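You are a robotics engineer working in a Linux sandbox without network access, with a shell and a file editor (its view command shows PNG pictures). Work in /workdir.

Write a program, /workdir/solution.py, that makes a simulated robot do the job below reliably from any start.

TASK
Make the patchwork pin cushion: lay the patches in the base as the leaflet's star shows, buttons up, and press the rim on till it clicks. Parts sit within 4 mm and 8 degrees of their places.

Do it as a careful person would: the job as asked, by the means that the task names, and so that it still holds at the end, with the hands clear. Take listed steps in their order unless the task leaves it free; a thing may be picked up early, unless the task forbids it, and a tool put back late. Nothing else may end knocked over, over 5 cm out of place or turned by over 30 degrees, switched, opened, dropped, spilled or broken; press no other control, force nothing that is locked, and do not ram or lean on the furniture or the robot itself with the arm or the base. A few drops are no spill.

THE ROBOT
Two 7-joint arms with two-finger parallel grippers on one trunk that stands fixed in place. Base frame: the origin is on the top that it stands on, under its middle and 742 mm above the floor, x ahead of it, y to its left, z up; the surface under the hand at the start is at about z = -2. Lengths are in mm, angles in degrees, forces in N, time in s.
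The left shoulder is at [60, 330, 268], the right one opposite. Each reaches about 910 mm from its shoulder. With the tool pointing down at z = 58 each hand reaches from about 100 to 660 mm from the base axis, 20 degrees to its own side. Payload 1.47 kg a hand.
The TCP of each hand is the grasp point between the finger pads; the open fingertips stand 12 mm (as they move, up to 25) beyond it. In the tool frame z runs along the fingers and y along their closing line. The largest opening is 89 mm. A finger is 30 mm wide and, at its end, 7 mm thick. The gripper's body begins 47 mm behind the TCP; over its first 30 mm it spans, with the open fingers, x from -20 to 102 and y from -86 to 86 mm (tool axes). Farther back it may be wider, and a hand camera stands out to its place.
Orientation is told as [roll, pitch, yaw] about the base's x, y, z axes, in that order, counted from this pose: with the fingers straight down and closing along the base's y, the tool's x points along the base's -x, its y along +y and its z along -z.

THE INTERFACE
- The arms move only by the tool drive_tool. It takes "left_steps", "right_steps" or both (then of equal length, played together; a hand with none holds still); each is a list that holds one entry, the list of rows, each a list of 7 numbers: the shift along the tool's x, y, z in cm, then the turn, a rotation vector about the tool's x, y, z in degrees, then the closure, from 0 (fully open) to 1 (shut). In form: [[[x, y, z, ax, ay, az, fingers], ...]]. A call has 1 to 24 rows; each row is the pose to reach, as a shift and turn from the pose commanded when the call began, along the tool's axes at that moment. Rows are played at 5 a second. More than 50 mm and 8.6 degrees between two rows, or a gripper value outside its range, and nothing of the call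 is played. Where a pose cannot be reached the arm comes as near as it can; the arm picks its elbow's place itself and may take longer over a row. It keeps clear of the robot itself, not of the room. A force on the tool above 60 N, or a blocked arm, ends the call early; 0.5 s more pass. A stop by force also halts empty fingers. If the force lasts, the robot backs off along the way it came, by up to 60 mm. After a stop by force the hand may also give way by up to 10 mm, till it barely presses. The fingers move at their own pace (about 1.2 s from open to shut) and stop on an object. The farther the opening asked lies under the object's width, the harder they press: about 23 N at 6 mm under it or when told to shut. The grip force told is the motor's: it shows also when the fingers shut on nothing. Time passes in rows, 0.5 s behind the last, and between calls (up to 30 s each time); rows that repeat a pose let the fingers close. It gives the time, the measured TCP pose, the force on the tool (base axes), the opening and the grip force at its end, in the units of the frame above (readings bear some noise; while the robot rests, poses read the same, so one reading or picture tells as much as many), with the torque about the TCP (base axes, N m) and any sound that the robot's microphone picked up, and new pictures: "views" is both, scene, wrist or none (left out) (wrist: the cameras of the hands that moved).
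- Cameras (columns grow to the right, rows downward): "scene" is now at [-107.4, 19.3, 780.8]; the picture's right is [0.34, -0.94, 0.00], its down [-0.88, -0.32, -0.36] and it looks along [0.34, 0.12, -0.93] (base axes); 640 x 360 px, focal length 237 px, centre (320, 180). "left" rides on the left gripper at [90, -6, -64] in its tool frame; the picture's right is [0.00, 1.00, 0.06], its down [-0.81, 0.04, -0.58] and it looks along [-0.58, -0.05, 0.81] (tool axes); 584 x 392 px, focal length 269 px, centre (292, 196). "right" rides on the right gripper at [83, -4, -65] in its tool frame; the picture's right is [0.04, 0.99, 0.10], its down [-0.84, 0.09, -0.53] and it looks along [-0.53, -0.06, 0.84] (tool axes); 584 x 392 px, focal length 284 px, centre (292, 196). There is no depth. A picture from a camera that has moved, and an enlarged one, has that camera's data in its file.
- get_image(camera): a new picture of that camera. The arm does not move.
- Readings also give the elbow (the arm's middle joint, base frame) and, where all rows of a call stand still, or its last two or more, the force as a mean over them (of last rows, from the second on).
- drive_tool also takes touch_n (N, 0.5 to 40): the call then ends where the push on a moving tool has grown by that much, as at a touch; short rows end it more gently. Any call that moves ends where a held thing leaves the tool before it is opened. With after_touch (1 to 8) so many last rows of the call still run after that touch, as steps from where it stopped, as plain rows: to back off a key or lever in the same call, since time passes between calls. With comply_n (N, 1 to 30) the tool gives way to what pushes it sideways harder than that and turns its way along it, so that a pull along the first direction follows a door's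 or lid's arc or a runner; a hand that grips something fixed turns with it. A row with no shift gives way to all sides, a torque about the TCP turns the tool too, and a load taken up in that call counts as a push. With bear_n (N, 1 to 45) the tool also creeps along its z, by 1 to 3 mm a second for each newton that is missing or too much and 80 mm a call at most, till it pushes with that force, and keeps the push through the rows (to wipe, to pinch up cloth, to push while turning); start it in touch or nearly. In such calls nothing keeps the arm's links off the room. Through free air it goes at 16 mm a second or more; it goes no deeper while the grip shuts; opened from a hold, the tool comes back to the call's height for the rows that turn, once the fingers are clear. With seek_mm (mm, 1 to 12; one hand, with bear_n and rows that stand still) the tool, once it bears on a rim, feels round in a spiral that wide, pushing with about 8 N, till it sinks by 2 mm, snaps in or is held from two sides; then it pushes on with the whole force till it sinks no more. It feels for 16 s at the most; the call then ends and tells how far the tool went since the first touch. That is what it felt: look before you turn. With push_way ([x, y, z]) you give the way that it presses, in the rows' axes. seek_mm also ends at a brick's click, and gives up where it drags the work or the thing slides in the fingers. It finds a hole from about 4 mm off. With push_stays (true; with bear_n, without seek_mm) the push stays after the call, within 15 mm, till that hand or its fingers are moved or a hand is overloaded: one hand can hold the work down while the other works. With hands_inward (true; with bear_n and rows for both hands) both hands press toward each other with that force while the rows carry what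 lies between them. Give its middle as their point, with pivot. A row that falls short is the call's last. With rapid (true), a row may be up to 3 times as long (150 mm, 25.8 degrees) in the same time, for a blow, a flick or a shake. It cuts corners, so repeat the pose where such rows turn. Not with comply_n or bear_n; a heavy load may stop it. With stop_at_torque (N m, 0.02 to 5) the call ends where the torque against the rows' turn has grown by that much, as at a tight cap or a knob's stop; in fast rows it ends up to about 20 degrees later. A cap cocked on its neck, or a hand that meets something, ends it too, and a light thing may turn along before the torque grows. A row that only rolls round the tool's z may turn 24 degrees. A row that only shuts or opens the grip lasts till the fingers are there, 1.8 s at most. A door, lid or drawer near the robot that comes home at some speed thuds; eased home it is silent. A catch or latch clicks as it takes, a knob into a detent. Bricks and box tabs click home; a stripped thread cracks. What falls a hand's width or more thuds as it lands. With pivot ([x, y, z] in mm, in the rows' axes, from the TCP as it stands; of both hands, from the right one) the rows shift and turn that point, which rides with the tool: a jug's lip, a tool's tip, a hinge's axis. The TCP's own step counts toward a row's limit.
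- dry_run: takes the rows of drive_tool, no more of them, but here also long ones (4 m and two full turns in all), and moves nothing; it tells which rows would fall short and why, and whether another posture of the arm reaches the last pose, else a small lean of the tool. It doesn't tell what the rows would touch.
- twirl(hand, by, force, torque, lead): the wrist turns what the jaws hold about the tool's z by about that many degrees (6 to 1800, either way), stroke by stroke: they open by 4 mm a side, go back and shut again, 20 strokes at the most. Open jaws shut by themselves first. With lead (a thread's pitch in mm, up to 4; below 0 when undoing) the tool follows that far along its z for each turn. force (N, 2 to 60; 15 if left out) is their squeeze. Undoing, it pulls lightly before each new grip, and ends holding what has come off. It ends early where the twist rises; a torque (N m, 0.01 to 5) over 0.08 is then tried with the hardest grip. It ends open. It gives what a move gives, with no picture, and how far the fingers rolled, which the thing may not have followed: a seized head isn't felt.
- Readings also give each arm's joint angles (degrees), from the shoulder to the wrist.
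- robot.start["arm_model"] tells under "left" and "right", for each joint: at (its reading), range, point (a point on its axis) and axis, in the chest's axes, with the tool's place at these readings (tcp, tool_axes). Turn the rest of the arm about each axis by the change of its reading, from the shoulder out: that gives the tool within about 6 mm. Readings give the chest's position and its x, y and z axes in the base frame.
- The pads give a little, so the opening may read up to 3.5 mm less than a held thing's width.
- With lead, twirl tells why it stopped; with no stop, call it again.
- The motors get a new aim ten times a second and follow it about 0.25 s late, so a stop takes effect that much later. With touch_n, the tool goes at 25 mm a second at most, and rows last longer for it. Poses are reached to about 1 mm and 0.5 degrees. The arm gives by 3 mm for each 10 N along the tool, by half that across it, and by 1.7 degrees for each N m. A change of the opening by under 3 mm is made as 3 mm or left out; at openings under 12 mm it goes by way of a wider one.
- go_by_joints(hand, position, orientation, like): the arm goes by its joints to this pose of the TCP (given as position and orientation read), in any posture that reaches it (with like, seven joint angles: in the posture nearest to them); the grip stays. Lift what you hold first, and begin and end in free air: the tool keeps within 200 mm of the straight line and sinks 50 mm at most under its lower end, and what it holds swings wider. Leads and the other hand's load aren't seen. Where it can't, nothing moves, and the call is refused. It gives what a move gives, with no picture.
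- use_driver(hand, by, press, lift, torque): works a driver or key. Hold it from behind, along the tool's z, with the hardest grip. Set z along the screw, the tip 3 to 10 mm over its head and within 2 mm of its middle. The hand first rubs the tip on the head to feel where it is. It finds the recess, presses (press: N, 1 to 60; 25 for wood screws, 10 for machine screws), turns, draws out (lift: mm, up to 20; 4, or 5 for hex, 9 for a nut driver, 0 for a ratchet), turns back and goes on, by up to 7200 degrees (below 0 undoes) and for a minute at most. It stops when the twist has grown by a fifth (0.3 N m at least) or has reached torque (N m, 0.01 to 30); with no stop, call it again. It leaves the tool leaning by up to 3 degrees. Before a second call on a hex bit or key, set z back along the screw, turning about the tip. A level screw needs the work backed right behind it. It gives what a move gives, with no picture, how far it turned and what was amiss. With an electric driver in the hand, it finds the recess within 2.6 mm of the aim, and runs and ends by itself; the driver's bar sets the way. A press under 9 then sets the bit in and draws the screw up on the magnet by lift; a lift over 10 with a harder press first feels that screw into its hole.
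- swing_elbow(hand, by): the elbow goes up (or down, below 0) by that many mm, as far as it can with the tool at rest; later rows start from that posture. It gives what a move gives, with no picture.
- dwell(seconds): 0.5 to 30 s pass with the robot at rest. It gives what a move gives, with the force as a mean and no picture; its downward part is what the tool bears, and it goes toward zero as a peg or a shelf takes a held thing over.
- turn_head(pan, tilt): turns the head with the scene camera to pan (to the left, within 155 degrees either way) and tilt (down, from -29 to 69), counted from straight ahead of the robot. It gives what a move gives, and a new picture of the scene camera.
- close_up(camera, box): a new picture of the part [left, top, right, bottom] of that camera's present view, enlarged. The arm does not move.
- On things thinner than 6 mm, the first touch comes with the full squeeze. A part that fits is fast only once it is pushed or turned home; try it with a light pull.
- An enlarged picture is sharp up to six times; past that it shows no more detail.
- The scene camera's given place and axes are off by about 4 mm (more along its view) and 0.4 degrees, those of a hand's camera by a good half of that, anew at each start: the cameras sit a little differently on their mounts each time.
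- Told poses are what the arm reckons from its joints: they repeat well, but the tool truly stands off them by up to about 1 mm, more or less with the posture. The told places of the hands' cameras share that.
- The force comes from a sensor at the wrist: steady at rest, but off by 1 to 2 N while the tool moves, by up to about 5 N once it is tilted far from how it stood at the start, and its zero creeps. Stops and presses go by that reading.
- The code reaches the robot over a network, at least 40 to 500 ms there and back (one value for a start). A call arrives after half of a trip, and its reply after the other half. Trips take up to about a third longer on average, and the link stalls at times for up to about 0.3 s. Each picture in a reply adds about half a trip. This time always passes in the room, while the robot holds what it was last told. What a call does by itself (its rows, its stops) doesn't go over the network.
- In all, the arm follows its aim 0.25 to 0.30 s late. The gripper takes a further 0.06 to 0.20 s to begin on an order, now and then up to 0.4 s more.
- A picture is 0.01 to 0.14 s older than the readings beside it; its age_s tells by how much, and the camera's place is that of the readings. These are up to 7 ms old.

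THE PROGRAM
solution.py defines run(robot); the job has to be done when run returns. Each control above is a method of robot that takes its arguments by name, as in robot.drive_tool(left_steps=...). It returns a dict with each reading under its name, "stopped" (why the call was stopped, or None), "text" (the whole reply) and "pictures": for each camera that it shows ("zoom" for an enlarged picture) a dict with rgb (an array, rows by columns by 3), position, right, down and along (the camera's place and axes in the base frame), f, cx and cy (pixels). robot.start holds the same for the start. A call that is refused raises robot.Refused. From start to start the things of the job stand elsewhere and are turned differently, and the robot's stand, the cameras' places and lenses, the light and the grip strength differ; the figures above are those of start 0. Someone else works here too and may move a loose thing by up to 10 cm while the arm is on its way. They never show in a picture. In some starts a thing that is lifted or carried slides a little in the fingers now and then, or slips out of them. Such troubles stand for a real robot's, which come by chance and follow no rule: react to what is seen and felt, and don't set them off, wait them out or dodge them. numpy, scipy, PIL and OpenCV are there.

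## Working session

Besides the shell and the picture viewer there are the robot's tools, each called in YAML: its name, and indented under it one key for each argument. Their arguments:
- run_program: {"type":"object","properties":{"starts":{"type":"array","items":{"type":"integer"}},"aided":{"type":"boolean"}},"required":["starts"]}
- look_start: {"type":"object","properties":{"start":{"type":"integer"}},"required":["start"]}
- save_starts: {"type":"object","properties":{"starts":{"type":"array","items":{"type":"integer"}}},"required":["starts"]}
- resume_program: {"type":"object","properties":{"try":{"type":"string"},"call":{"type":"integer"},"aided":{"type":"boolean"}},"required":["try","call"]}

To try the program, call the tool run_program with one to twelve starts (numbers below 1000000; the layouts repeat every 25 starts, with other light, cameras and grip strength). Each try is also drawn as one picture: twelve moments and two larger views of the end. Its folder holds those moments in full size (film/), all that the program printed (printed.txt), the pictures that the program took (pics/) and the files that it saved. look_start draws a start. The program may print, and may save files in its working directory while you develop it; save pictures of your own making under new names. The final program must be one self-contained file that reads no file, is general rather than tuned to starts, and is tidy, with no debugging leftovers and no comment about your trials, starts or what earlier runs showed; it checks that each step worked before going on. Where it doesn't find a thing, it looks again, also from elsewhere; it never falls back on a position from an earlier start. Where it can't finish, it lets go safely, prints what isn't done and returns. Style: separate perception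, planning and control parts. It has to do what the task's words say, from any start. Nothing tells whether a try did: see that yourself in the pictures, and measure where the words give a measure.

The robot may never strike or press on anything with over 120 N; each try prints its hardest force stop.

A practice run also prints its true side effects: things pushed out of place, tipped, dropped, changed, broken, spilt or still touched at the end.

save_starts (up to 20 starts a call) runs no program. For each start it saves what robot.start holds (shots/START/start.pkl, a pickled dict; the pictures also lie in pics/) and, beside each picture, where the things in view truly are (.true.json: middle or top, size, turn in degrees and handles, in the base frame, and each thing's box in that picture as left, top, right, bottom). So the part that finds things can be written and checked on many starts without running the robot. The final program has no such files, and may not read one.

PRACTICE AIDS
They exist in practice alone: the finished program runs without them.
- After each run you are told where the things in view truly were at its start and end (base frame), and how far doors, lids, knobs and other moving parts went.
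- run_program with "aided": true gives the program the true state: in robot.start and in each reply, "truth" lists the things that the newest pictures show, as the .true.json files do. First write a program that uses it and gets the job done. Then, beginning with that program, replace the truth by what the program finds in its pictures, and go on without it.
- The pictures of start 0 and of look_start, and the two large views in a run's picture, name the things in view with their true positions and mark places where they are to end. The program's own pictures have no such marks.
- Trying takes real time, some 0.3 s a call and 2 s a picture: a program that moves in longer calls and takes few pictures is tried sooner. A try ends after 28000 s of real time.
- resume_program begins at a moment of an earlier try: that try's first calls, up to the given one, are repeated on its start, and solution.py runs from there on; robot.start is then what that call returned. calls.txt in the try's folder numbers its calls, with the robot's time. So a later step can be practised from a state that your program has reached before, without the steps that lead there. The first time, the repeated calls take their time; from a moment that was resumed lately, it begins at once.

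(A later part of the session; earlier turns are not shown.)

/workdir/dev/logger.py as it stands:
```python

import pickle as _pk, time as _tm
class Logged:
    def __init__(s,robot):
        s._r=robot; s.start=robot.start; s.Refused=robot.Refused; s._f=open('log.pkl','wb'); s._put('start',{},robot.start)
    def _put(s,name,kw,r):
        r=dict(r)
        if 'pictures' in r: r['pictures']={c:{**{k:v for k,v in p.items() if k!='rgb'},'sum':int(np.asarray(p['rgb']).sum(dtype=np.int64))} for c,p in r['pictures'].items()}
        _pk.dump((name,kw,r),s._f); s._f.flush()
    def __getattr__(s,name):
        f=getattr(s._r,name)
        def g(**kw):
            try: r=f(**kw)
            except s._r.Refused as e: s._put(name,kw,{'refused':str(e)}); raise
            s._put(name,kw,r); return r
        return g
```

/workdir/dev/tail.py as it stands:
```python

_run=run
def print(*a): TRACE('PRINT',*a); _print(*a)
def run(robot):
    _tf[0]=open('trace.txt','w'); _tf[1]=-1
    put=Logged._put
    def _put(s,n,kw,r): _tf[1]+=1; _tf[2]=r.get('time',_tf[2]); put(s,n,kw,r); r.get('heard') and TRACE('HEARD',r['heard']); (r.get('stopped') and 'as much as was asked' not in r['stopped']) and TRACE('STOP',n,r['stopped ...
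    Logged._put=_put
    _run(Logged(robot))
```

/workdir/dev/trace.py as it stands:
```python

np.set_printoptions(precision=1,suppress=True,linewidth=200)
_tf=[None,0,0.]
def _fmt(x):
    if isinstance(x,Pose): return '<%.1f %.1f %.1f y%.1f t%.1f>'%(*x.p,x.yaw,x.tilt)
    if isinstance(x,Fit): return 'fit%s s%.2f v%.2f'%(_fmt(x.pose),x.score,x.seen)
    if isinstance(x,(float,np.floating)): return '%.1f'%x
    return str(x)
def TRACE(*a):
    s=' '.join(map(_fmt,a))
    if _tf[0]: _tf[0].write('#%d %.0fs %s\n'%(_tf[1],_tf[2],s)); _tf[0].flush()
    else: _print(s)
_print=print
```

View /workdir/dev/m.png

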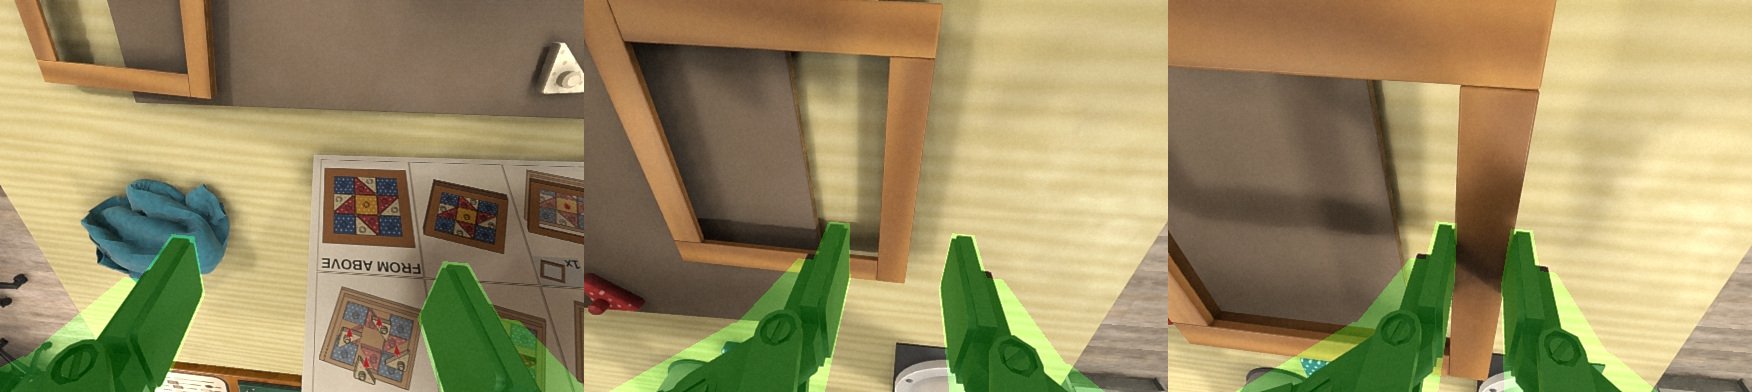

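```bash
cd /workdir && ls src dev runs && wc -l src/* && cat dev/build.sh && cat src/00_head* src/10_geom* src/12_solid* src/15_parts*
```

```text
dev:
build.sh
calf.py
calp.py
ex1.py
ex2.py
ex3.py
head.py
kin0.py
lay.png
lay.py
lay.txt
lay2.py
leaf.py
logger.py
m.png
m2.png
meas.py
mont.py
ov.py
ov2.py
scenes0.png
scenes18.png
scenes9.png
sol.py
t1.py
t2.py
t3.py
t4.py
t5.py
t6.py
t7.py
t8.py
tail.py
tl.py
trace.py
truth.py
u.py

runs:
003_start0
004_start0
005_start0
006_start0
006_start1
006_start10
006_start11
006_start2
006_start3
006_start4
006_start5
006_start6
006_start7
006_start8
006_start9
009_start0
010_start0

src:
00_head.py
10_geom.py
12_solid.py
15_parts.py
17_robot.py
20_view.py
22_fit.py
24_find.py
30_scene.py
40_kin.py
42_room.py
44_plan.py
50_arm.py
60_job.py
70_run.py
   14 src/00_head.py
  118 src/10_geom.py
   87 src/12_solid.py
  134 src/15_parts.py
   41 src/17_robot.py
   62 src/20_view.py
  108 src/22_fit.py
  161 src/24_find.py
   96 src/30_scene.py
   93 src/40_kin.py
  155 src/42_room.py
  142 src/44_plan.py
  138 src/50_arm.py
  253 src/60_job.py
  134 src/70_run.py
 1736 total
#!/bin/bash
# build.sh dev : traced build ; build.sh final : clean build
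cd /workdir; cat src/[0-9]*.py dev/trace.py > dev/sol.py
if [ "$1" = dev ]; then shift; cat dev/sol.py dev/logger.py "$@" dev/tail.py > solution.py; fi
if [ "$1" = final ]; then cat src/[0-9]*.py | grep -v '^ *TRACE(' > solution.py; fi
"""Makes the patchwork pin cushion: lays thirteen patches as a star and presses the rim on.

Lengths are in mm, angles in degrees, places in the robot's base frame.
"""
import itertools
from dataclasses import dataclass, field, replace

import cv2
import numpy as np
from scipy import ndimage
from scipy.spatial import ConvexHull
from scipy.spatial.distance import cdist
from scipy.spatial.transform import Rotation


# ---------------------------------------------------------------------------------------------
# Geometry
# ---------------------------------------------------------------------------------------------

HANDS = ("left", "right")
UP = np.array([0.0, 0.0, 1.0])
TOOL_DOWN = np.diag([-1.0, 1.0, -1.0])


def turn(axis, degrees):
    """Rotation matrices about a base axis (0, 1 or 2) for one angle or an array of angles."""
    a = np.radians(degrees)
    i, j = (axis + 1) % 3, (axis + 2) % 3
    m = np.zeros(np.shape(a) + (3, 3))
    m[..., axis, axis] = 1.0
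    m[..., i, i] = m[..., j, j] = np.cos(a)
    m[..., j, i], m[..., i, j] = np.sin(a), -np.sin(a)
    return m


def from_rotvec(degrees):
    return Rotation.from_rotvec(degrees, degrees=True).as_matrix()


def to_rotvec(matrix):
    return Rotation.from_matrix(matrix).as_rotvec(degrees=True)


def wrap(degrees, period=360.0):
    return (degrees + period / 2) % period - period / 2


def heading(vector):
    return float(np.degrees(np.arctan2(vector[1], vector[0])))


def direction(degrees):
    return turn(2, degrees)[..., 0]


def length(vectors):
    return np.linalg.norm(vectors, axis=-1)


def unit(vectors):
    return vectors / np.maximum(length(vectors), 1e-9)[..., None]


def apart(a, b):
    """Level distance between two places."""
    return length(np.asarray(a)[..., :2] - np.asarray(b)[..., :2])


def at_height(places, z):
    """The given places (two or three coordinates each) at the height z."""
    flat = np.asarray(places, float)[..., :2]
    return np.concatenate([flat, np.broadcast_to(z, flat.shape[:-1])[..., None]], axis=-1)


@dataclass(frozen=True, eq=False)
class Pose:
    """A place p and axes R (as columns)."""
    p: np.ndarray
    R: np.ndarray

    @staticmethod
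    def flat(place, yaw):
        return Pose(np.array(place, float), turn(2, yaw))

    @staticmethod
    def tool(place, yaw, pitch=0.0):
        """A tool pose with a level closing line; a positive pitch raises the camera's side."""
        return Pose(np.array(place, float), turn(2, yaw) @ turn(1, pitch) @ TOOL_DOWN)

    def __matmul__(self, other):
        return Pose(self.p + self.R @ other.p, self.R @ other.R)

    def inverse(self):
        return Pose(-self.R.T @ self.p, self.R.T)

    def out(self, points):
        """Points of this frame in the frame around it."""
        return np.asarray(points, float) @ self.R.T + self.p

    def into(self, points):
        return (np.asarray(points, float) - self.p) @ self.R

    def moved(self, shift):
        return Pose(self.p + shift, self.R)

    def raised(self, by):
        return self.moved(by * UP)

    def backed(self, by):
        """Drawn back along its own z."""
        return self.moved(-by * self.R[:, 2])

    def spun(self, degrees):
        """Turned about its own z."""
        return Pose(self.p, self.R @ turn(2, degrees))

    def towards(self, other, share):
        swing = to_rotvec(self.R.T @ other.R)
        return Pose(self.p + share * (other.p - self.p), self.R @ from_rotvec(share * swing))

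    def gap(self, other):
        """Distance and angle to another pose."""
        return float(length(other.p - self.p)), float(length(to_rotvec(self.R.T @ other.R)))

    @property
    def yaw(self):
        return wrap(heading(self.R[:, 1]) - 90.0)

    @property
    def tilt(self):
        return float(np.degrees(np.arccos(np.clip(self.R[2, 2], -1, 1))))



@dataclass(frozen=True, eq=False)
class Solid:
    """A convex body: the points x with normals @ x <= reach."""
    normals: np.ndarray
    reach: np.ndarray

    @staticmethod
    def around(points):
        planes = np.unique(ConvexHull(points).equations.round(5), axis=0)
        return Solid(planes[:, :3], -planes[:, 3])

    @staticmethod
    def box(xs, ys, zs):
        return Solid(np.vstack([np.eye(3), -np.eye(3)]),
                     np.array([max(xs), max(ys), max(zs), -min(xs), -min(ys), -min(zs)], float))

    def placed(self, pose):
        normals = self.normals @ pose.R.T
        return Solid(normals, self.reach + normals @ pose.p)

    def grown(self, by):
        return Solid(self.normals, self.reach + by)

    def hides(self, points, eye):
        """Which points have this body between them and the eye."""
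        slack = self.reach - eye @ self.normals.T
        rate = (points - eye) @ self.normals.T
        rate = np.where(np.abs(rate) < 1e-9, 1e-9, rate)
        share = slack / rate
        enters = np.where(rate < 0, share, 0.0).max(axis=-1)
        leaves = np.where(rate > 0, share, 1.0).min(axis=-1)
        return enters < leaves


@dataclass(frozen=True, eq=False)
class Balls:
    """A body made of spheres."""
    middles: np.ndarray
    radii: np.ndarray

    def hides(self, points, eye):
        rays, offsets = points - eye, self.middles - eye
        along = unit(rays) @ offsets.T
        nearest = np.clip(along, 0.0, length(rays)[..., None])
        return (length(offsets) ** 2 + nearest * (nearest - 2 * along) < self.radii ** 2).any(-1)

    def distance(self, points):
        gaps = cdist(points.reshape(-1, 3), self.middles) - self.radii
        return gaps.min(axis=1).reshape(points.shape[:-1])


@dataclass(frozen=True, eq=False)
class Block:
    """A box given by the pose of its middle and its half sizes."""
    pose: Pose
    half: tuple

    def distance(self, points):
        return length(np.maximum(np.abs(self.pose.into(points)) - self.half, 0.0))

    def hides(self, points, eye):
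        return Solid.box(*((-h, h) for h in self.half)).placed(self.pose).hides(points, eye)


def hidden(points, eye, bodies):
    covered = np.zeros(np.shape(points - eye)[:-1], bool)
    for body in bodies:
        covered |= body.hides(points, eye)
    return covered


def cut_line(a, b, pitch, trim=0.0):
    """A line as an array (n, 2, 3) of short pieces, leaving out `trim` at both ends."""
    a, b = np.asarray(a, float), np.asarray(b, float)
    inset = trim * unit(b - a)
    count = max(1, round((length(b - a) - 2 * trim) / pitch))
    stops = np.linspace(a + inset, b - inset, count + 1)
    return np.stack([stops[:-1], stops[1:]], axis=1)


def cut_loop(corners, z, pitch, trim=0.0):
    """The sides of a level polygon as short pieces; sides too short to trim are left out."""
    corners = at_height(corners, z)
    sides = zip(corners, np.roll(corners, -1, axis=0))
    return np.concatenate([cut_line(a, b, pitch, trim) for a, b in sides if length(b - a) > 4 * trim])


# ---------------------------------------------------------------------------------------------
# The kit
# ---------------------------------------------------------------------------------------------

BOARD = 8.0         # thickness of the project board
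PATCH_TOP = 14.0    # heights over a part's own underside
BUTTON_TOP = 26.0
BASE_FLOOR = 10.0
WALL_TOP = 22.0
RIM_TOP = 20.0
RIM_SEAT = 10.0     # the seated rim's underside over the base's
BUTTON_WIDTH = 14.0
BAR_WIDTH = 21.5    # of the rim's four bars
BAR_MIDDLE = 80.0


@dataclass(frozen=True, eq=False)
class Shape:
    """The look of a part in its own frame, whose origin is on its underside."""
    edges: np.ndarray        # short pieces (n, 2, 3) of its edges
    bulk: tuple              # the solids that it is made of
    period: float = 360.0    # the turn after which it looks the same
    plan: np.ndarray = None  # longer pieces of its level top outline
    face: np.ndarray = None  # points that show its colour

    def outline(self, eye):
        return self.edges[~hidden(self.edges.mean(axis=1), eye, self.bulk)]

    @property
    def radius(self):
        return float(length(self.edges[..., :2]).max())

    @property
    def core(self):
        """A radius that lies wholly inside the outline."""
        return 0.5 * self.radius * (0.75 if self.period > 90.0 else 1.3)


def square(half):
    return half * np.array([[1.0, 1.0], [-1.0, 1.0], [-1.0, -1.0], [1.0, -1.0]])


def circle(radius, count=12):
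    return radius * direction(np.arange(count) * 360.0 / count)[:, :2]


def frame_bars(inner, outer, heights):
    bar = Solid.box((inner, outer), (-outer, outer), heights).grown(-0.3)
    return tuple(bar.placed(Pose.flat(np.zeros(3), yaw)) for yaw in (0, 90, 180, 270))


def patch_shape(corners, period):
    """A padded prism with its button over the origin."""
    button = circle(BUTTON_WIDTH / 2 * 1.02)
    edges = [cut_loop(corners, 12.0, 9.0, 1.5), cut_loop(corners, 2.4, 9.0, 1.5),
             cut_loop(button, 23.4, 9.0), cut_loop(circle(4.7, 8), BUTTON_TOP, 9.0)]
    body = Solid.around(np.concatenate([at_height(0.99 * corners, z) for z in (0.0, 11.9)]))
    knob = Solid.around(np.concatenate([at_height(button, z) for z in (12.0, 23.2)]))
    face = cut_loop(0.8 * corners, PATCH_TOP, 3.0)[:, 0]
    return Shape(np.concatenate(edges), (body, knob), period, cut_loop(corners, 12.0, 18.0, 2.0), face)


def base_shape():
    loops = ((90.5, 9.3), (82.5, 21.8), (73.0, 21.8), (73.0, BASE_FLOOR))
    edges = np.concatenate([cut_loop(square(half), z, 20.0, 4.0) for half, z in loops])
    plan = np.concatenate([cut_loop(square(half), 18.0, 28.0, 4.0) for half in (90.0, 73.0)])
    return Shape(edges, frame_bars(73.0, 82.5, (0.0, 21.8)), 90.0, plan,
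                 cut_loop(square(78.0), WALL_TOP, 10.0)[:, 0])


def rim_shape():
    loops = ((90.5, 19.7), (69.3, 19.7))
    edges = np.concatenate([cut_loop(square(half), z, 16.0, 3.0) for half, z in loops])
    plan = np.concatenate([cut_loop(square(half), 18.0, 28.0, 4.0) for half, _ in loops])
    bulk = frame_bars(69.3, 90.5, (12.0, 19.7)) + frame_bars(83.0, 90.5, (0.0, 19.7))
    return Shape(edges, bulk, 90.0, plan, cut_loop(square(BAR_MIDDLE), RIM_TOP, 10.0)[:, 0])


def leaflet_shape():
    """A sheet that faces -y and leans on two ribs over a foot plate."""
    sheet = np.array([[-210, -95, 4], [210, -95, 4], [210, 57, 264], [-210, 57, 264]], float)
    lines = list(zip(sheet, np.roll(sheet, -1, axis=0))) + [((-210, 96, 2), (210, 96, 2))]
    for side in (-1, 1):
        lines += [((210 * side, -95, 2), (210 * side, 96, 2)),
                  ((124 * side, 89, 3), (124 * side, 27, 210))]
    edges = np.concatenate([cut_line(a, b, 50.0, 5.0) for a, b in lines])
    slab = Solid.around(np.concatenate([sheet + 2 * UP, sheet - 2 * UP])).grown(-0.5)
    return Shape(edges, (slab,))


SQUARE = patch_shape(np.concatenate([[[23.6, -21.1], [23.6, 21.1]] @ turn(2, yaw)[:2, :2].T
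                                     for yaw in (0, 90, 180, 270)]), 90.0)
# A triangle's x points from its button to its long side.
TRIANGLE = patch_shape(np.array([[13.5, -27.5], [13.5, 27.5], [10.7, 30.3], [-18.0, 1.6],
                                 [-18.0, -1.6], [10.7, -30.3]]), 360.0)
SHAPES = {"blue": SQUARE, "yellow": SQUARE, "red": TRIANGLE, "cream": TRIANGLE,
          "base": base_shape(), "rim": rim_shape(), "leaflet": leaflet_shape()}


def four_round(x, y, yaw):
    """A place on the base's floor and its three copies round the middle."""
    place = Pose.flat((x, y, BASE_FLOOR), yaw)
    return [Pose.flat(np.zeros(3), quarter) @ place for quarter in (0, 90, 180, 270)]


# The leaflet's star, in the leaflet's order: places in the base's frame.
STAR = {"blue": four_round(48.4, 48.4, 0.0),
        "red": four_round(-10.0, 38.6, 45.0),
        "cream": four_round(10.0, 58.3, 225.0),
        "yellow": [Pose.flat((0.0, 0.0, BASE_FLOOR), 0.0)]}
KIT = {"base": 1, "rim": 1, **{kind: len(places) for kind, places in STAR.items()}}


@dataclass(eq=False)
class Part:
    """A part as last seen; `place` is its place in the base's frame once it lies there."""
    kind: str
    pose: Pose
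    score: float = 1.0
    place: Pose = None

    @property
    def shape(self):
        return SHAPES[self.kind]

    def bulk(self):
        return [solid.placed(self.pose).grown(1.0) for solid in self.shape.bulk]


# Laid among others, a patch shows only its top.
LAID = {kind: replace(SHAPES[kind], edges=SHAPES[kind].edges[SHAPES[kind].edges[:, 0, 2] > 10.0])
        for kind in STAR}
```

```bash
cd /workdir && cat src/17_robot* src/20_view* src/22_fit*
```

```text
# ---------------------------------------------------------------------------------------------
# The robot's own measures
# ---------------------------------------------------------------------------------------------

WIDEST = 88.7
FINGER_TIP = 25.2  # how far the nearly shut fingers stand beyond the TCP
SHUT_TIP = 24.4
FINGER_HALF = 15.0
HAND_CAMERA = np.array([86.0, -5.0, -65.0])
CLEAR_SIGHT = np.array([-0.38, 0.0, 0.925])  # a hand camera's line of sight past the fingers
POST = (Balls(np.array([[0.0, 0.0, 10.0]]), np.array([54.0])),
        Block(Pose.flat((-20, 0, 90), 0), (102, 28, 22)),
        Block(Pose.flat((-100, 0, 130), 0), (40, 38, 35)),
        Block(Pose(np.array([-92.0, 0.0, 420.0]), turn(1, -12.7)), (22, 20, 350)))
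HEAD = Block(Pose.flat((-140, 0, 780), 0), (80, 80, 70))


def finger_end(opening):
    """How far the fingers are seen to stand beyond the TCP; they swing on 55 mm links."""
    return np.sqrt(55.0 ** 2 - ((opening - 17.0) / 2) ** 2) - 32.03


def finger_shape(opening):
    """The fingers' outline as their own camera sees it, in the tool's frame."""
    lines = (((16.0, 7.27, -1.0), (16.0, 7.27, -15.0), 5.0), ((16.0, 3.0, 0.0), (16.0, 6.5, 0.0), 1.8),
             ((11.0, 0.0, 0.5), (-11.0, 0.0, 0.5), 7.0), ((-13.8, 0.0, -3.5), (-13.8, 0.0, -27.5), 8.0),
             ((11.0, 12.06, -20.0), (11.0, 12.06, -34.0), 7.0))
    one = np.concatenate([cut_line(*line) for line in lines]) + [0.0, opening / 2, finger_end(opening)]
    return Shape(np.concatenate([one, one * [1, -1, 1]]), ())


def finger_bulk(tool, opening):
    """Solids round the fingers and their links."""
    profiles = (((-0.5, 1.0), (8.0, 1.0), (8.0, -45.0), (-0.5, -45.0)),
                ((0.0, -20.0), (13.0, -20.0), (22.0, -48.0), (0.0, -48.0)),
                ((0.0, -45.0), (22.0, -45.0), (60.0, -85.0), (0.0, -85.0)))
    return [Solid.around(tool.out([(x, side * (opening / 2 + y), finger_end(opening) + z)
                                   for x in (-15.5, 16.5) for y, z in profile]))
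            for profile in profiles for side in (-1, 1)]


# ---------------------------------------------------------------------------------------------
# Perception
# ---------------------------------------------------------------------------------------------

@dataclass(frozen=True, eq=False)
class View:
    """A picture, its camera, and the bodies known to stand in its way."""
    rgb: np.ndarray
    camera: Pose
    f: float
    centre: np.ndarray
    blockers: tuple = ()

    @staticmethod
    def of(picture):
        axes = np.column_stack([picture[name] for name in ("right", "down", "along")])
        return View(np.asarray(picture["rgb"], np.float32),
                    Pose(np.asarray(picture["position"], float), axes),
                    float(picture["f"]), np.array([picture["cx"], picture["cy"]], float))

    @property
    def size(self):
        return np.array(self.rgb.shape[1::-1], float)

    def behind(self, bodies):
        return replace(self, blockers=self.blockers + tuple(bodies))

    def project(self, points):
        local = self.camera.into(points)
        return self.centre + self.f * local[..., :2] / np.maximum(local[..., 2:], 1.0)

    def shows(self, points):
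        pixels = self.project(points)
        inside = ((pixels > 2.0) & (pixels < self.size - 2.0)).all(axis=-1)
        return inside & ~hidden(points, self.camera.p, self.blockers)

    def pixel_size(self, points):
        return np.maximum(self.camera.into(points)[..., 2], 1.0) / self.f

    def sample(self, pixels):
        grid = np.clip(pixels - 0.5, -1e4, 1e4).astype(np.float32).reshape(len(pixels), -1, 2)
        colours = cv2.remap(self.rgb, grid, None, cv2.INTER_LINEAR, borderMode=cv2.BORDER_REPLICATE)
        return colours.reshape(pixels.shape[:-1] + (3,))

    def colour(self, points):
        """The usual colour at those of the points that are in sight."""
        shown = points[self.shows(points)]
        return np.median(self.sample(self.project(shown)), axis=0) if len(shown) else np.zeros(3)

    def slide_to(self, point, z):
        """Where the line of sight through a point meets the height z."""
        ray = point - self.camera.p
        return point + ray * (z - point[2]) / ray[2]

    def box(self, points):
        """The part of the picture that holds these points."""
        pixels = self.project(points).reshape(-1, 2)
        low = np.clip(np.floor(pixels.min(axis=0)), 0, self.size - 40)
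        high = np.clip(np.ceil(pixels.max(axis=0)), low + 40, self.size)
        return [int(v) for v in (*low, *high)]


class EdgeScan:
    """How strong an edge the picture has at each distance beside some pieces of line."""

    def __init__(self, view, pieces, reach):
        self.view, self.middles = view, pieces.mean(axis=1)
        self.scale = view.pixel_size(self.middles)
        ends = view.project(pieces)
        along = unit(ends[:, 1] - ends[:, 0])
        self.across = np.stack([along[:, 1], -along[:, 0]], axis=1)
        self.step = float(np.median(self.scale)) / 2
        self.half = int(reach / self.step) + 8
        offsets = np.arange(-self.half, self.half + 1) * self.step / self.scale[:, None]
        spots = np.linspace(ends[:, 0], ends[:, 1], 9, axis=1)
        pixels = spots[:, None] + offsets[:, :, None, None] * self.across[:, None, None]
        ranked = np.sort(view.sample(pixels), axis=2)  # the middle values pass over printed dots
        profile = ranked[:, :, 2:6].mean(axis=2)
        slope = length(ndimage.gaussian_filter1d(profile, 1.8, axis=1, order=1))
        level = ndimage.uniform_filter1d(length(profile), 25, axis=1) + 60.0
        self.slope = slope
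        self.strength = slope / (slope + 0.014 * level)

    def shifts(self, motions):
        """How far each piece moves across itself for motions (pieces, k, 3) of its middle."""
        moved = self.view.project(self.middles[:, None] + 0.01 * motions)
        pixels = (moved - self.view.project(self.middles)[:, None]) / 0.01
        return np.einsum("nki,ni->nk", pixels, self.across) * self.scale[:, None]

    def support(self, offsets, slack):
        """Edge strength within `slack` of the offsets (..., pieces)."""
        size = 2 * int(slack / self.step) + 1
        spread = ndimage.maximum_filter1d(self.strength, size, axis=1)
        spread = ndimage.uniform_filter1d(spread, size, axis=1)
        index = np.clip(np.rint(offsets / self.step).astype(int) + self.half, 0, 2 * self.half)
        return spread[np.arange(len(spread)), index]

    def peaks(self, offsets, slack):
        """Place and strength of the best edge near each offset."""
        s, rows = self.slope, np.arange(len(self.slope))
        places = (np.arange(1, 2 * self.half) - self.half) * self.step
        summit = (s[:, 1:-1] >= s[:, :-2]) & (s[:, 1:-1] > s[:, 2:])
        nearness = np.exp(-0.5 * ((places - offsets[:, None]) / slack) ** 2)
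        k = np.argmax(summit * nearness * s[:, 1:-1], axis=1)
        before, top, after = s[rows, k], s[rows, k + 1], s[rows, k + 2]
        fine = np.clip(0.5 * (after - before) / np.maximum(2 * top - before - after, 1e-6), -1, 1)
        return places[k] + fine * self.step, self.strength[rows, k + 1] * summit[rows, k]


@dataclass(frozen=True, eq=False)
class Fit:
    pose: Pose
    score: float  # mean edge strength along the visible outline, 0 to 1
    seen: float   # the share of the outline that was in sight


def best_motion(scan, shifts, ranges, finest):
    """Coarse-to-fine search for the small motion that puts the most pieces on edges."""
    lever = np.maximum(np.abs(shifts).max(axis=0), 1e-3)
    spans = ranges * lever
    step = max(finest, spans.max() / 6)
    while np.prod(2 * np.floor(spans / step + 0.4) + 1) > 6000:
        step *= 1.2
    counts = np.floor(spans / step + 0.4).astype(int)
    tries = np.array(list(itertools.product(*(range(-n, n + 1) for n in counts)))) * step / lever
    while True:
        merit = scan.support(tries @ shifts.T, 0.6 * step).mean(axis=1)
        merit -= 0.01 * ((tries / np.maximum(ranges, 1e-6)) ** 2).sum(axis=1)
        tries = tries[np.argsort(-merit)[:12]]
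        if step <= finest:
            return tries[0]
        step /= 2
        around = itertools.product(*((-1, 0, 1) if span > 0.6 * step else (0,) for span in spans))
        tries = (tries[:, None] + np.array(list(around)) * step / lever).reshape(-1, 6)
        tries = np.unique(np.clip(tries, -ranges, ranges).round(4), axis=0)


def fit_edges(view, shape, pose, ranges, axes=np.eye(3)):
    """Moves a shape from a pose till its edges lie on the picture's.

    The six ranges bound the shifts along `axes` and the turns about them.
    """
    ranges = np.array(ranges, float)
    firmness = np.diag(1 / np.maximum(ranges / 2, 1e-3) ** 2)
    total, fit = np.zeros(6), Fit(pose, 0.0, 0.0)
    for share in (1.0, 0.25, 0.0):
        pieces = fit.pose.out(shape.outline(fit.pose.into(view.camera.p)))
        clear = view.shows(pieces).all(axis=1)
        pieces = pieces[clear]
        if len(pieces) < 5:
            return Fit(fit.pose, 0.0, 0.0)
        arms = pieces.mean(axis=1) - fit.pose.p
        motions = np.concatenate([np.broadcast_to(axes.T, (len(arms), 3, 3)),
                                  np.radians(np.cross(axes.T, arms[:, None]))], axis=1)
        scan = EdgeScan(view, pieces, 2.0 + share * length(length(motions).max(axis=0) * ranges))
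        shifts = scan.shifts(motions)
        noise = max(0.2, scan.step)
        motion = best_motion(scan, shifts, share * ranges, 2 * noise)
        for slack in (3 * noise, 2 * noise, 2 * noise, 1.5 * noise):
            places, strength = scan.peaks(shifts @ motion, 3 * noise)
            weight = strength / (1 + ((places - shifts @ motion) / slack) ** 2) ** 2 / noise ** 2
            motion = np.linalg.solve(shifts.T @ (weight[:, None] * shifts) + firmness,
                                     shifts.T @ (weight * places) - firmness @ total)
        total += motion
        agreement = np.exp(-0.5 * ((places - shifts @ motion) / (2.5 * noise)) ** 2)
        moved = Pose(fit.pose.p + axes @ motion[:3], from_rotvec(axes @ motion[3:]) @ fit.pose.R)
        fit = Fit(moved, float(np.mean(strength * agreement)), float(clear.mean()))
    return fit
```

```bash
cd /workdir && cat src/24_find* src/30_scene*
```

```text
EDGE_BINS = 24
LIKELY = 0.68  # the score from which a sighting counts
CERTAIN = 2.0  # the score of a part that a hand has measured
TABLE = ((-160.0, 1040.0), (-720.0, 720.0))  # where on the top parts are looked for


def level_grid(xs, ys, step, z):
    rows, columns = np.meshgrid(np.arange(*xs, step), np.arange(*ys, step), indexing="ij")
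    return np.stack([rows, columns, np.full_like(rows, z)], axis=-1)


def edge_maps(image, run):
    """For each of EDGE_BINS directions, how well a straight edge `run` pixels long shows (0 to 1).

    Directions count from the array's first axis towards its second.
    """
    half = int(run / 2) + 3
    rows, columns = np.mgrid[-half:half + 1, -half:half + 1]
    level = cv2.blur(length(image), (2 * half + 1,) * 2) + 60.0
    maps = []
    for c, s, _ in direction(np.arange(EDGE_BINS) * 180.0 / EDGE_BINS):
        along, across = rows * c + columns * s, columns * c - rows * s
        kernel = across * np.exp(-0.6 * across ** 2) * np.clip(run / 2 + 0.5 - np.abs(along), 0, 1)
        maps.append(length(cv2.filter2D(image, -1, kernel / np.abs(kernel).sum())))
    maps = np.array(maps)
    return maps / (maps + 0.015 * level + np.roll(maps, EDGE_BINS // 2, axis=0))


def edge_bin(vectors):
    angles = np.arctan2(vectors[..., 1], vectors[..., 0])
    return np.rint(angles / np.pi * EDGE_BINS).astype(int) % EDGE_BINS


class PlanView:
    """A view redrawn from above on the level z, with its straight edges."""

    STEP = 1.5

    def __init__(self, view, z, xs, ys):
        self.points = level_grid(xs, ys, self.STEP, z)
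        coarse = view.shows(self.points[::3, ::3]).astype(np.uint8)
        self.shown = cv2.resize(coarse, self.points.shape[1::-1]) > 0
        shrink = self.STEP / np.median(view.pixel_size(self.points))
        smooth = replace(view, rgb=cv2.GaussianBlur(view.rgb, (0, 0), np.clip(0.35 * shrink, 0.3, 3)))
        self.rgb = smooth.sample(view.project(self.points))
        maps = np.where(self.shown, edge_maps(self.rgb, 20.0 / self.STEP), np.float32(0.4))
        self.edges = [cv2.blur(cv2.dilate(m, np.ones((3, 3))), (3, 3)) for m in maps]

    def sightings(self, shape, least, most):
        """The poses at which a shape's top outline is best matched."""
        pad = int(shape.radius / self.STEP) + 2
        edges = [np.log(np.pad(m, pad, constant_values=0.4) + 0.01) for m in self.edges]
        rows, columns = self.shown.shape
        yaws = np.arange(0.0, shape.period, 7.5 if shape.radius < 50 else 2.5)
        merits = np.zeros((len(yaws), rows, columns), np.float32)
        for merit, yaw in zip(merits, yaws):
            pieces = shape.plan @ turn(2, yaw).T
            spots = np.rint(pieces.mean(axis=1) / self.STEP).astype(int) + pad
            for (i, j, _), k in zip(spots, edge_bin(pieces[:, 1] - pieces[:, 0])):
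                merit += edges[k][i:i + rows, j:j + columns]
        best = np.exp(merits.max(axis=0) / len(shape.plan)) * self.shown
        peaks = np.argwhere((best > least) & (best == ndimage.maximum_filter(best, 9)))
        peaks = sorted(map(tuple, peaks), key=lambda peak: -best[peak])[:most]
        return [Fit(Pose.flat(self.points[i, j], yaws[merits[:, i, j].argmax()])
                    .raised(-shape.plan[0, 0, 2]), float(best[i, j]), 1.0) for i, j in peaks]


def has_colour(kind, rgb):
    red, green, blue = np.moveaxis(rgb, -1, 0)
    if kind == "blue":
        return (blue > 1.15 * red) & (blue > 1.1 * green)
    if kind == "red":
        return (green < 0.52 * red) & (blue < 0.65 * red)
    if kind == "yellow":
        return (green > 0.58 * red) & (green < 1.05 * red) & (blue < 0.56 * green)
    if kind == "cream":
        return (green > 0.74 * red) & (green < 1.2 * red) & (blue > 0.62 * green) & (blue < 1.12 * red)
    return (green > 0.45 * red) & (green < 0.88 * red) & (blue < 0.68 * red) & (blue < green)


def colour_share(view, kind, pose):
    """The share of a part's visible face that has the colour of its kind."""
    face = pose.out(SHAPES[kind].face)
    face = face[view.shows(face)]
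    return float(has_colour(kind, view.sample(view.project(face))).mean()) if len(face) else 0.0


def rate_patch(view, kind, sighting):
    """A patch of this kind at a sighting, scored by its outline, colour and contrast."""
    shape = SHAPES[kind]
    fit = fit_edges(view, shape, sighting.pose, (4, 4, 0, 0, 0, 6))
    inside = view.colour(fit.pose.out(shape.face))
    around = view.sample(view.project(fit.pose.out(shape.face * [2.2, 2.2, 0.5])))
    contrast = np.minimum(length(around - inside) / (0.15 * length(inside) + 1.0), 1.0).mean()
    score = (0.75 * sighting.score + 0.35 * fit.score) * np.sqrt(contrast * fit.seen)
    score *= min(1.0, colour_share(view, kind, fit.pose) / 0.7)
    if kind == "cream":
        score *= min(1.0, inside[2] / max(np.percentile(around[:, 2], 75), 1.0)) ** 2
    return Part(kind, fit.pose, float(score))


def rate_frame(view, kind, sighting):
    """The base or the rim at a sighting; wood in the middle speaks for the base."""
    shape = SHAPES[kind]
    fit = fit_edges(view, shape, sighting.pose, (6, 6, 10, 2, 2, 2))
    wood = unit(view.colour(fit.pose.out(shape.face)))
    middle = unit(view.sample(view.project(fit.pose.out(0.5 * shape.face))))
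    wooden = (length(middle - wood) < 0.09).mean()
    return Part(kind, fit.pose, float(fit.score * fit.seen + (0.2 if kind == "base" else -0.2) * wooden
                                      + 0.05))


def find_parts(view, kinds, z, area, least=LIKELY):
    """All likely parts of these kinds that lie at about the height z among the points `area`."""
    spans = [(area[:, axis].min() - 30.0, area[:, axis].max() + 30.0) for axis in (0, 1)]
    plan = PlanView(view, z + PATCH_TOP, *spans)
    parts = []
    for kind in kinds:
        rate, most = (rate_patch, 25) if kind in STAR else (rate_frame, 3)
        parts += [rate(view, kind, sighting) for sighting in plan.sightings(SHAPES[kind], 0.55, most)
                  if colour_share(view, kind, sighting.pose) > 0.4]
    return distinct([part for part in parts if part.score > least])


def overlap(a, b):
    """Whether two sightings can only be one and the same thing."""
    if (a.kind in STAR) != (b.kind in STAR):
        return False
    return apart(a.pose.p, b.pose.p) < a.shape.core + b.shape.core


def distinct(parts):
    kept = []
    for part in sorted(parts, key=lambda part: -part.score):
        if not any(overlap(part, other) for other in kept):
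            kept.append(part)
    return kept


def find_leaflet(view, z):
    """The leaflet's best fit in a view of the whole table."""
    shape = SHAPES["leaflet"]
    edges = np.array([cv2.blur(cv2.dilate(m, np.ones((3, 3))), (3, 3)) for m in edge_maps(view.rgb, 15)])
    places = level_grid((100.0, 900.0), (-500.0, 500.0), 10.0, z).reshape(-1, 1, 3)
    pieces, limit = shape.edges[::2], view.size - 1
    tries = []
    for yaw in np.arange(0.0, 360.0, 3.0):
        axes = turn(2, yaw)
        ends = view.project(places[:, :, None] + pieces @ axes.T)
        runs = ends[:, :, 1] - ends[:, :, 0]
        spots = np.clip(ends[:, :, 0] + runs / 2, 0, limit).astype(int)
        found = edges[edge_bin(runs[..., ::-1]), spots[..., 1], spots[..., 0]]
        weights = np.minimum(length(runs), 12.0)
        weights *= ~hidden(pieces.mean(axis=1), (view.camera.p - places) @ axes, shape.bulk)
        merits = (weights * np.log(found + 0.05)).sum(axis=1) / weights.sum(axis=1)
        tries += [(merits[i], Pose(places[i, 0], axes)) for i in np.argsort(-merits)[:3]]
    tries.sort(key=lambda entry: -entry[0])
    return max((fit_edges(view, shape, pose, (12, 12, 6, 0, 0, 3)) for _, pose in tries[:40]),
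               key=lambda fit: fit.score * fit.seen)


def fit_plainly(view, shape, pose, ranges, further, axes=np.eye(3)):
    """A fit within `ranges`, or within the `further` ones too where that is clearly better."""
    plain = fit_edges(view, shape, pose, ranges, axes)
    free = fit_edges(view, shape, plain.pose, further, axes)
    TRACE('plainly', plain, free)
    return free if free.score > plain.score + 0.06 else plain


WORK_RADIUS = 640.0  # all work lies this near the base


class Scene:
    """What is known of the table, and where parts that are not known are likeliest to be."""

    def __init__(self):
        self.table = -3.0  # the top's height, good to a centimetre till a hand has measured it
        self.leaflet = None
        self.overview = None
        self.parts = []
        self.spots = level_grid(*TABLE, 30.0, 15.0)
        self.chances = np.ones(self.spots.shape[:2])

    def all(self, kind):
        return [part for part in self.parts if part.kind == kind]

    def first(self, kind):
        return next(iter(self.all(kind)), None)

    def loose(self, kind):
        return [part for part in self.all(kind) if part.place is None]

    def missing(self):
        return [kind for kind, count in KIT.items() if len(self.all(kind)) < count]

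    def free_places(self, kind):
        return [place for place in STAR[kind] if all(part.place is not place for part in self.parts)]

    def fixtures(self):
        leaflet = [] if self.leaflet is None else Part("leaflet", self.leaflet).bulk()
        return [*POST, *(solid.grown(6.0) for solid in leaflet)]

    def legible(self, view):
        """Which of the spots a view shows well enough to find a patch there."""
        steep = apart(self.spots, view.camera.p) < 1.8 * (view.camera.p[2] - self.table)
        return view.shows(self.spots) & steep

    def take_in(self, view):
        """Adds the missing parts that a view shows; the surest sightings of each kind are kept."""
        legible = self.legible(view)
        if not legible.any():
            return
        found = find_parts(view, KIT, self.table + BOARD / 2, self.spots[legible])
        self.chances[ndimage.binary_erosion(legible, np.ones((3, 3)))] *= 0.03
        kept, base = [], self.first("base")
        for part in distinct(self.parts + found):
            near = base is None or apart(part.pose.p, base.pose.p) < WORK_RADIUS
            if near and sum(other.kind == part.kind for other in kept) < KIT[part.kind]:
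                kept.append(part)
        self.parts = kept

    def lose(self, part, way=()):
        """Forgets a part; it is likely near its last place or near the points of a way."""
        self.parts.remove(part)
        nearest = np.min([apart(self.spots, point) for point in (part.pose.p, *way)], axis=0)
        self.chances += 3.0 * np.exp(-0.5 * (nearest / 90.0) ** 2)

    def next_spot(self):
        """Where to look next for missing parts: the chances are best near the known ones."""
        nearest = np.min([apart(self.spots, part.pose.p) for part in self.parts], axis=0)
        odds = ndimage.gaussian_filter(self.chances * np.exp(-nearest / 120.0), 1.5, mode="constant")
        spot = self.spots[np.unravel_index(odds.argmax(), odds.shape)]
        self.chances[apart(self.spots, spot) < 70.0] *= 0.2
        return spot

    def move_base(self, pose):
        """Takes a new measure of the base, and with it of all that lies in it."""
        self.first("base").pose, self.table = pose, pose.p[2] - BOARD
        self.first("base").score = CERTAIN
        for part in self.parts:
            if part.place is not None:
                part.pose = pose @ part.place

    def resting_spots(self):
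        """Bare, plain spots near the base, where a patch can be put down for a new grip."""
        rated = []
        for offset in np.concatenate([circle(radius, 24) for radius in (160.0, 200.0, 250.0)]):
            spot = at_height(self.first("base").pose.p[:2] + offset, self.table + BOARD)
            disc = spot + at_height(np.concatenate([circle(r, 16) for r in (12.0, 32.0, 52.0)]), 0.0)
            crowded = any(apart(spot, part.pose.p) < 90.0 for part in self.parts)
            if self.overview.shows(disc).all() and not crowded:
                colours = self.overview.sample(self.overview.project(disc))
                usual = np.median(colours, axis=0)
                rated.append((length(colours - usual).max() / length(usual), spot))
        return [spot for _, spot in sorted(rated, key=lambda entry: entry[0])[:8]]
```

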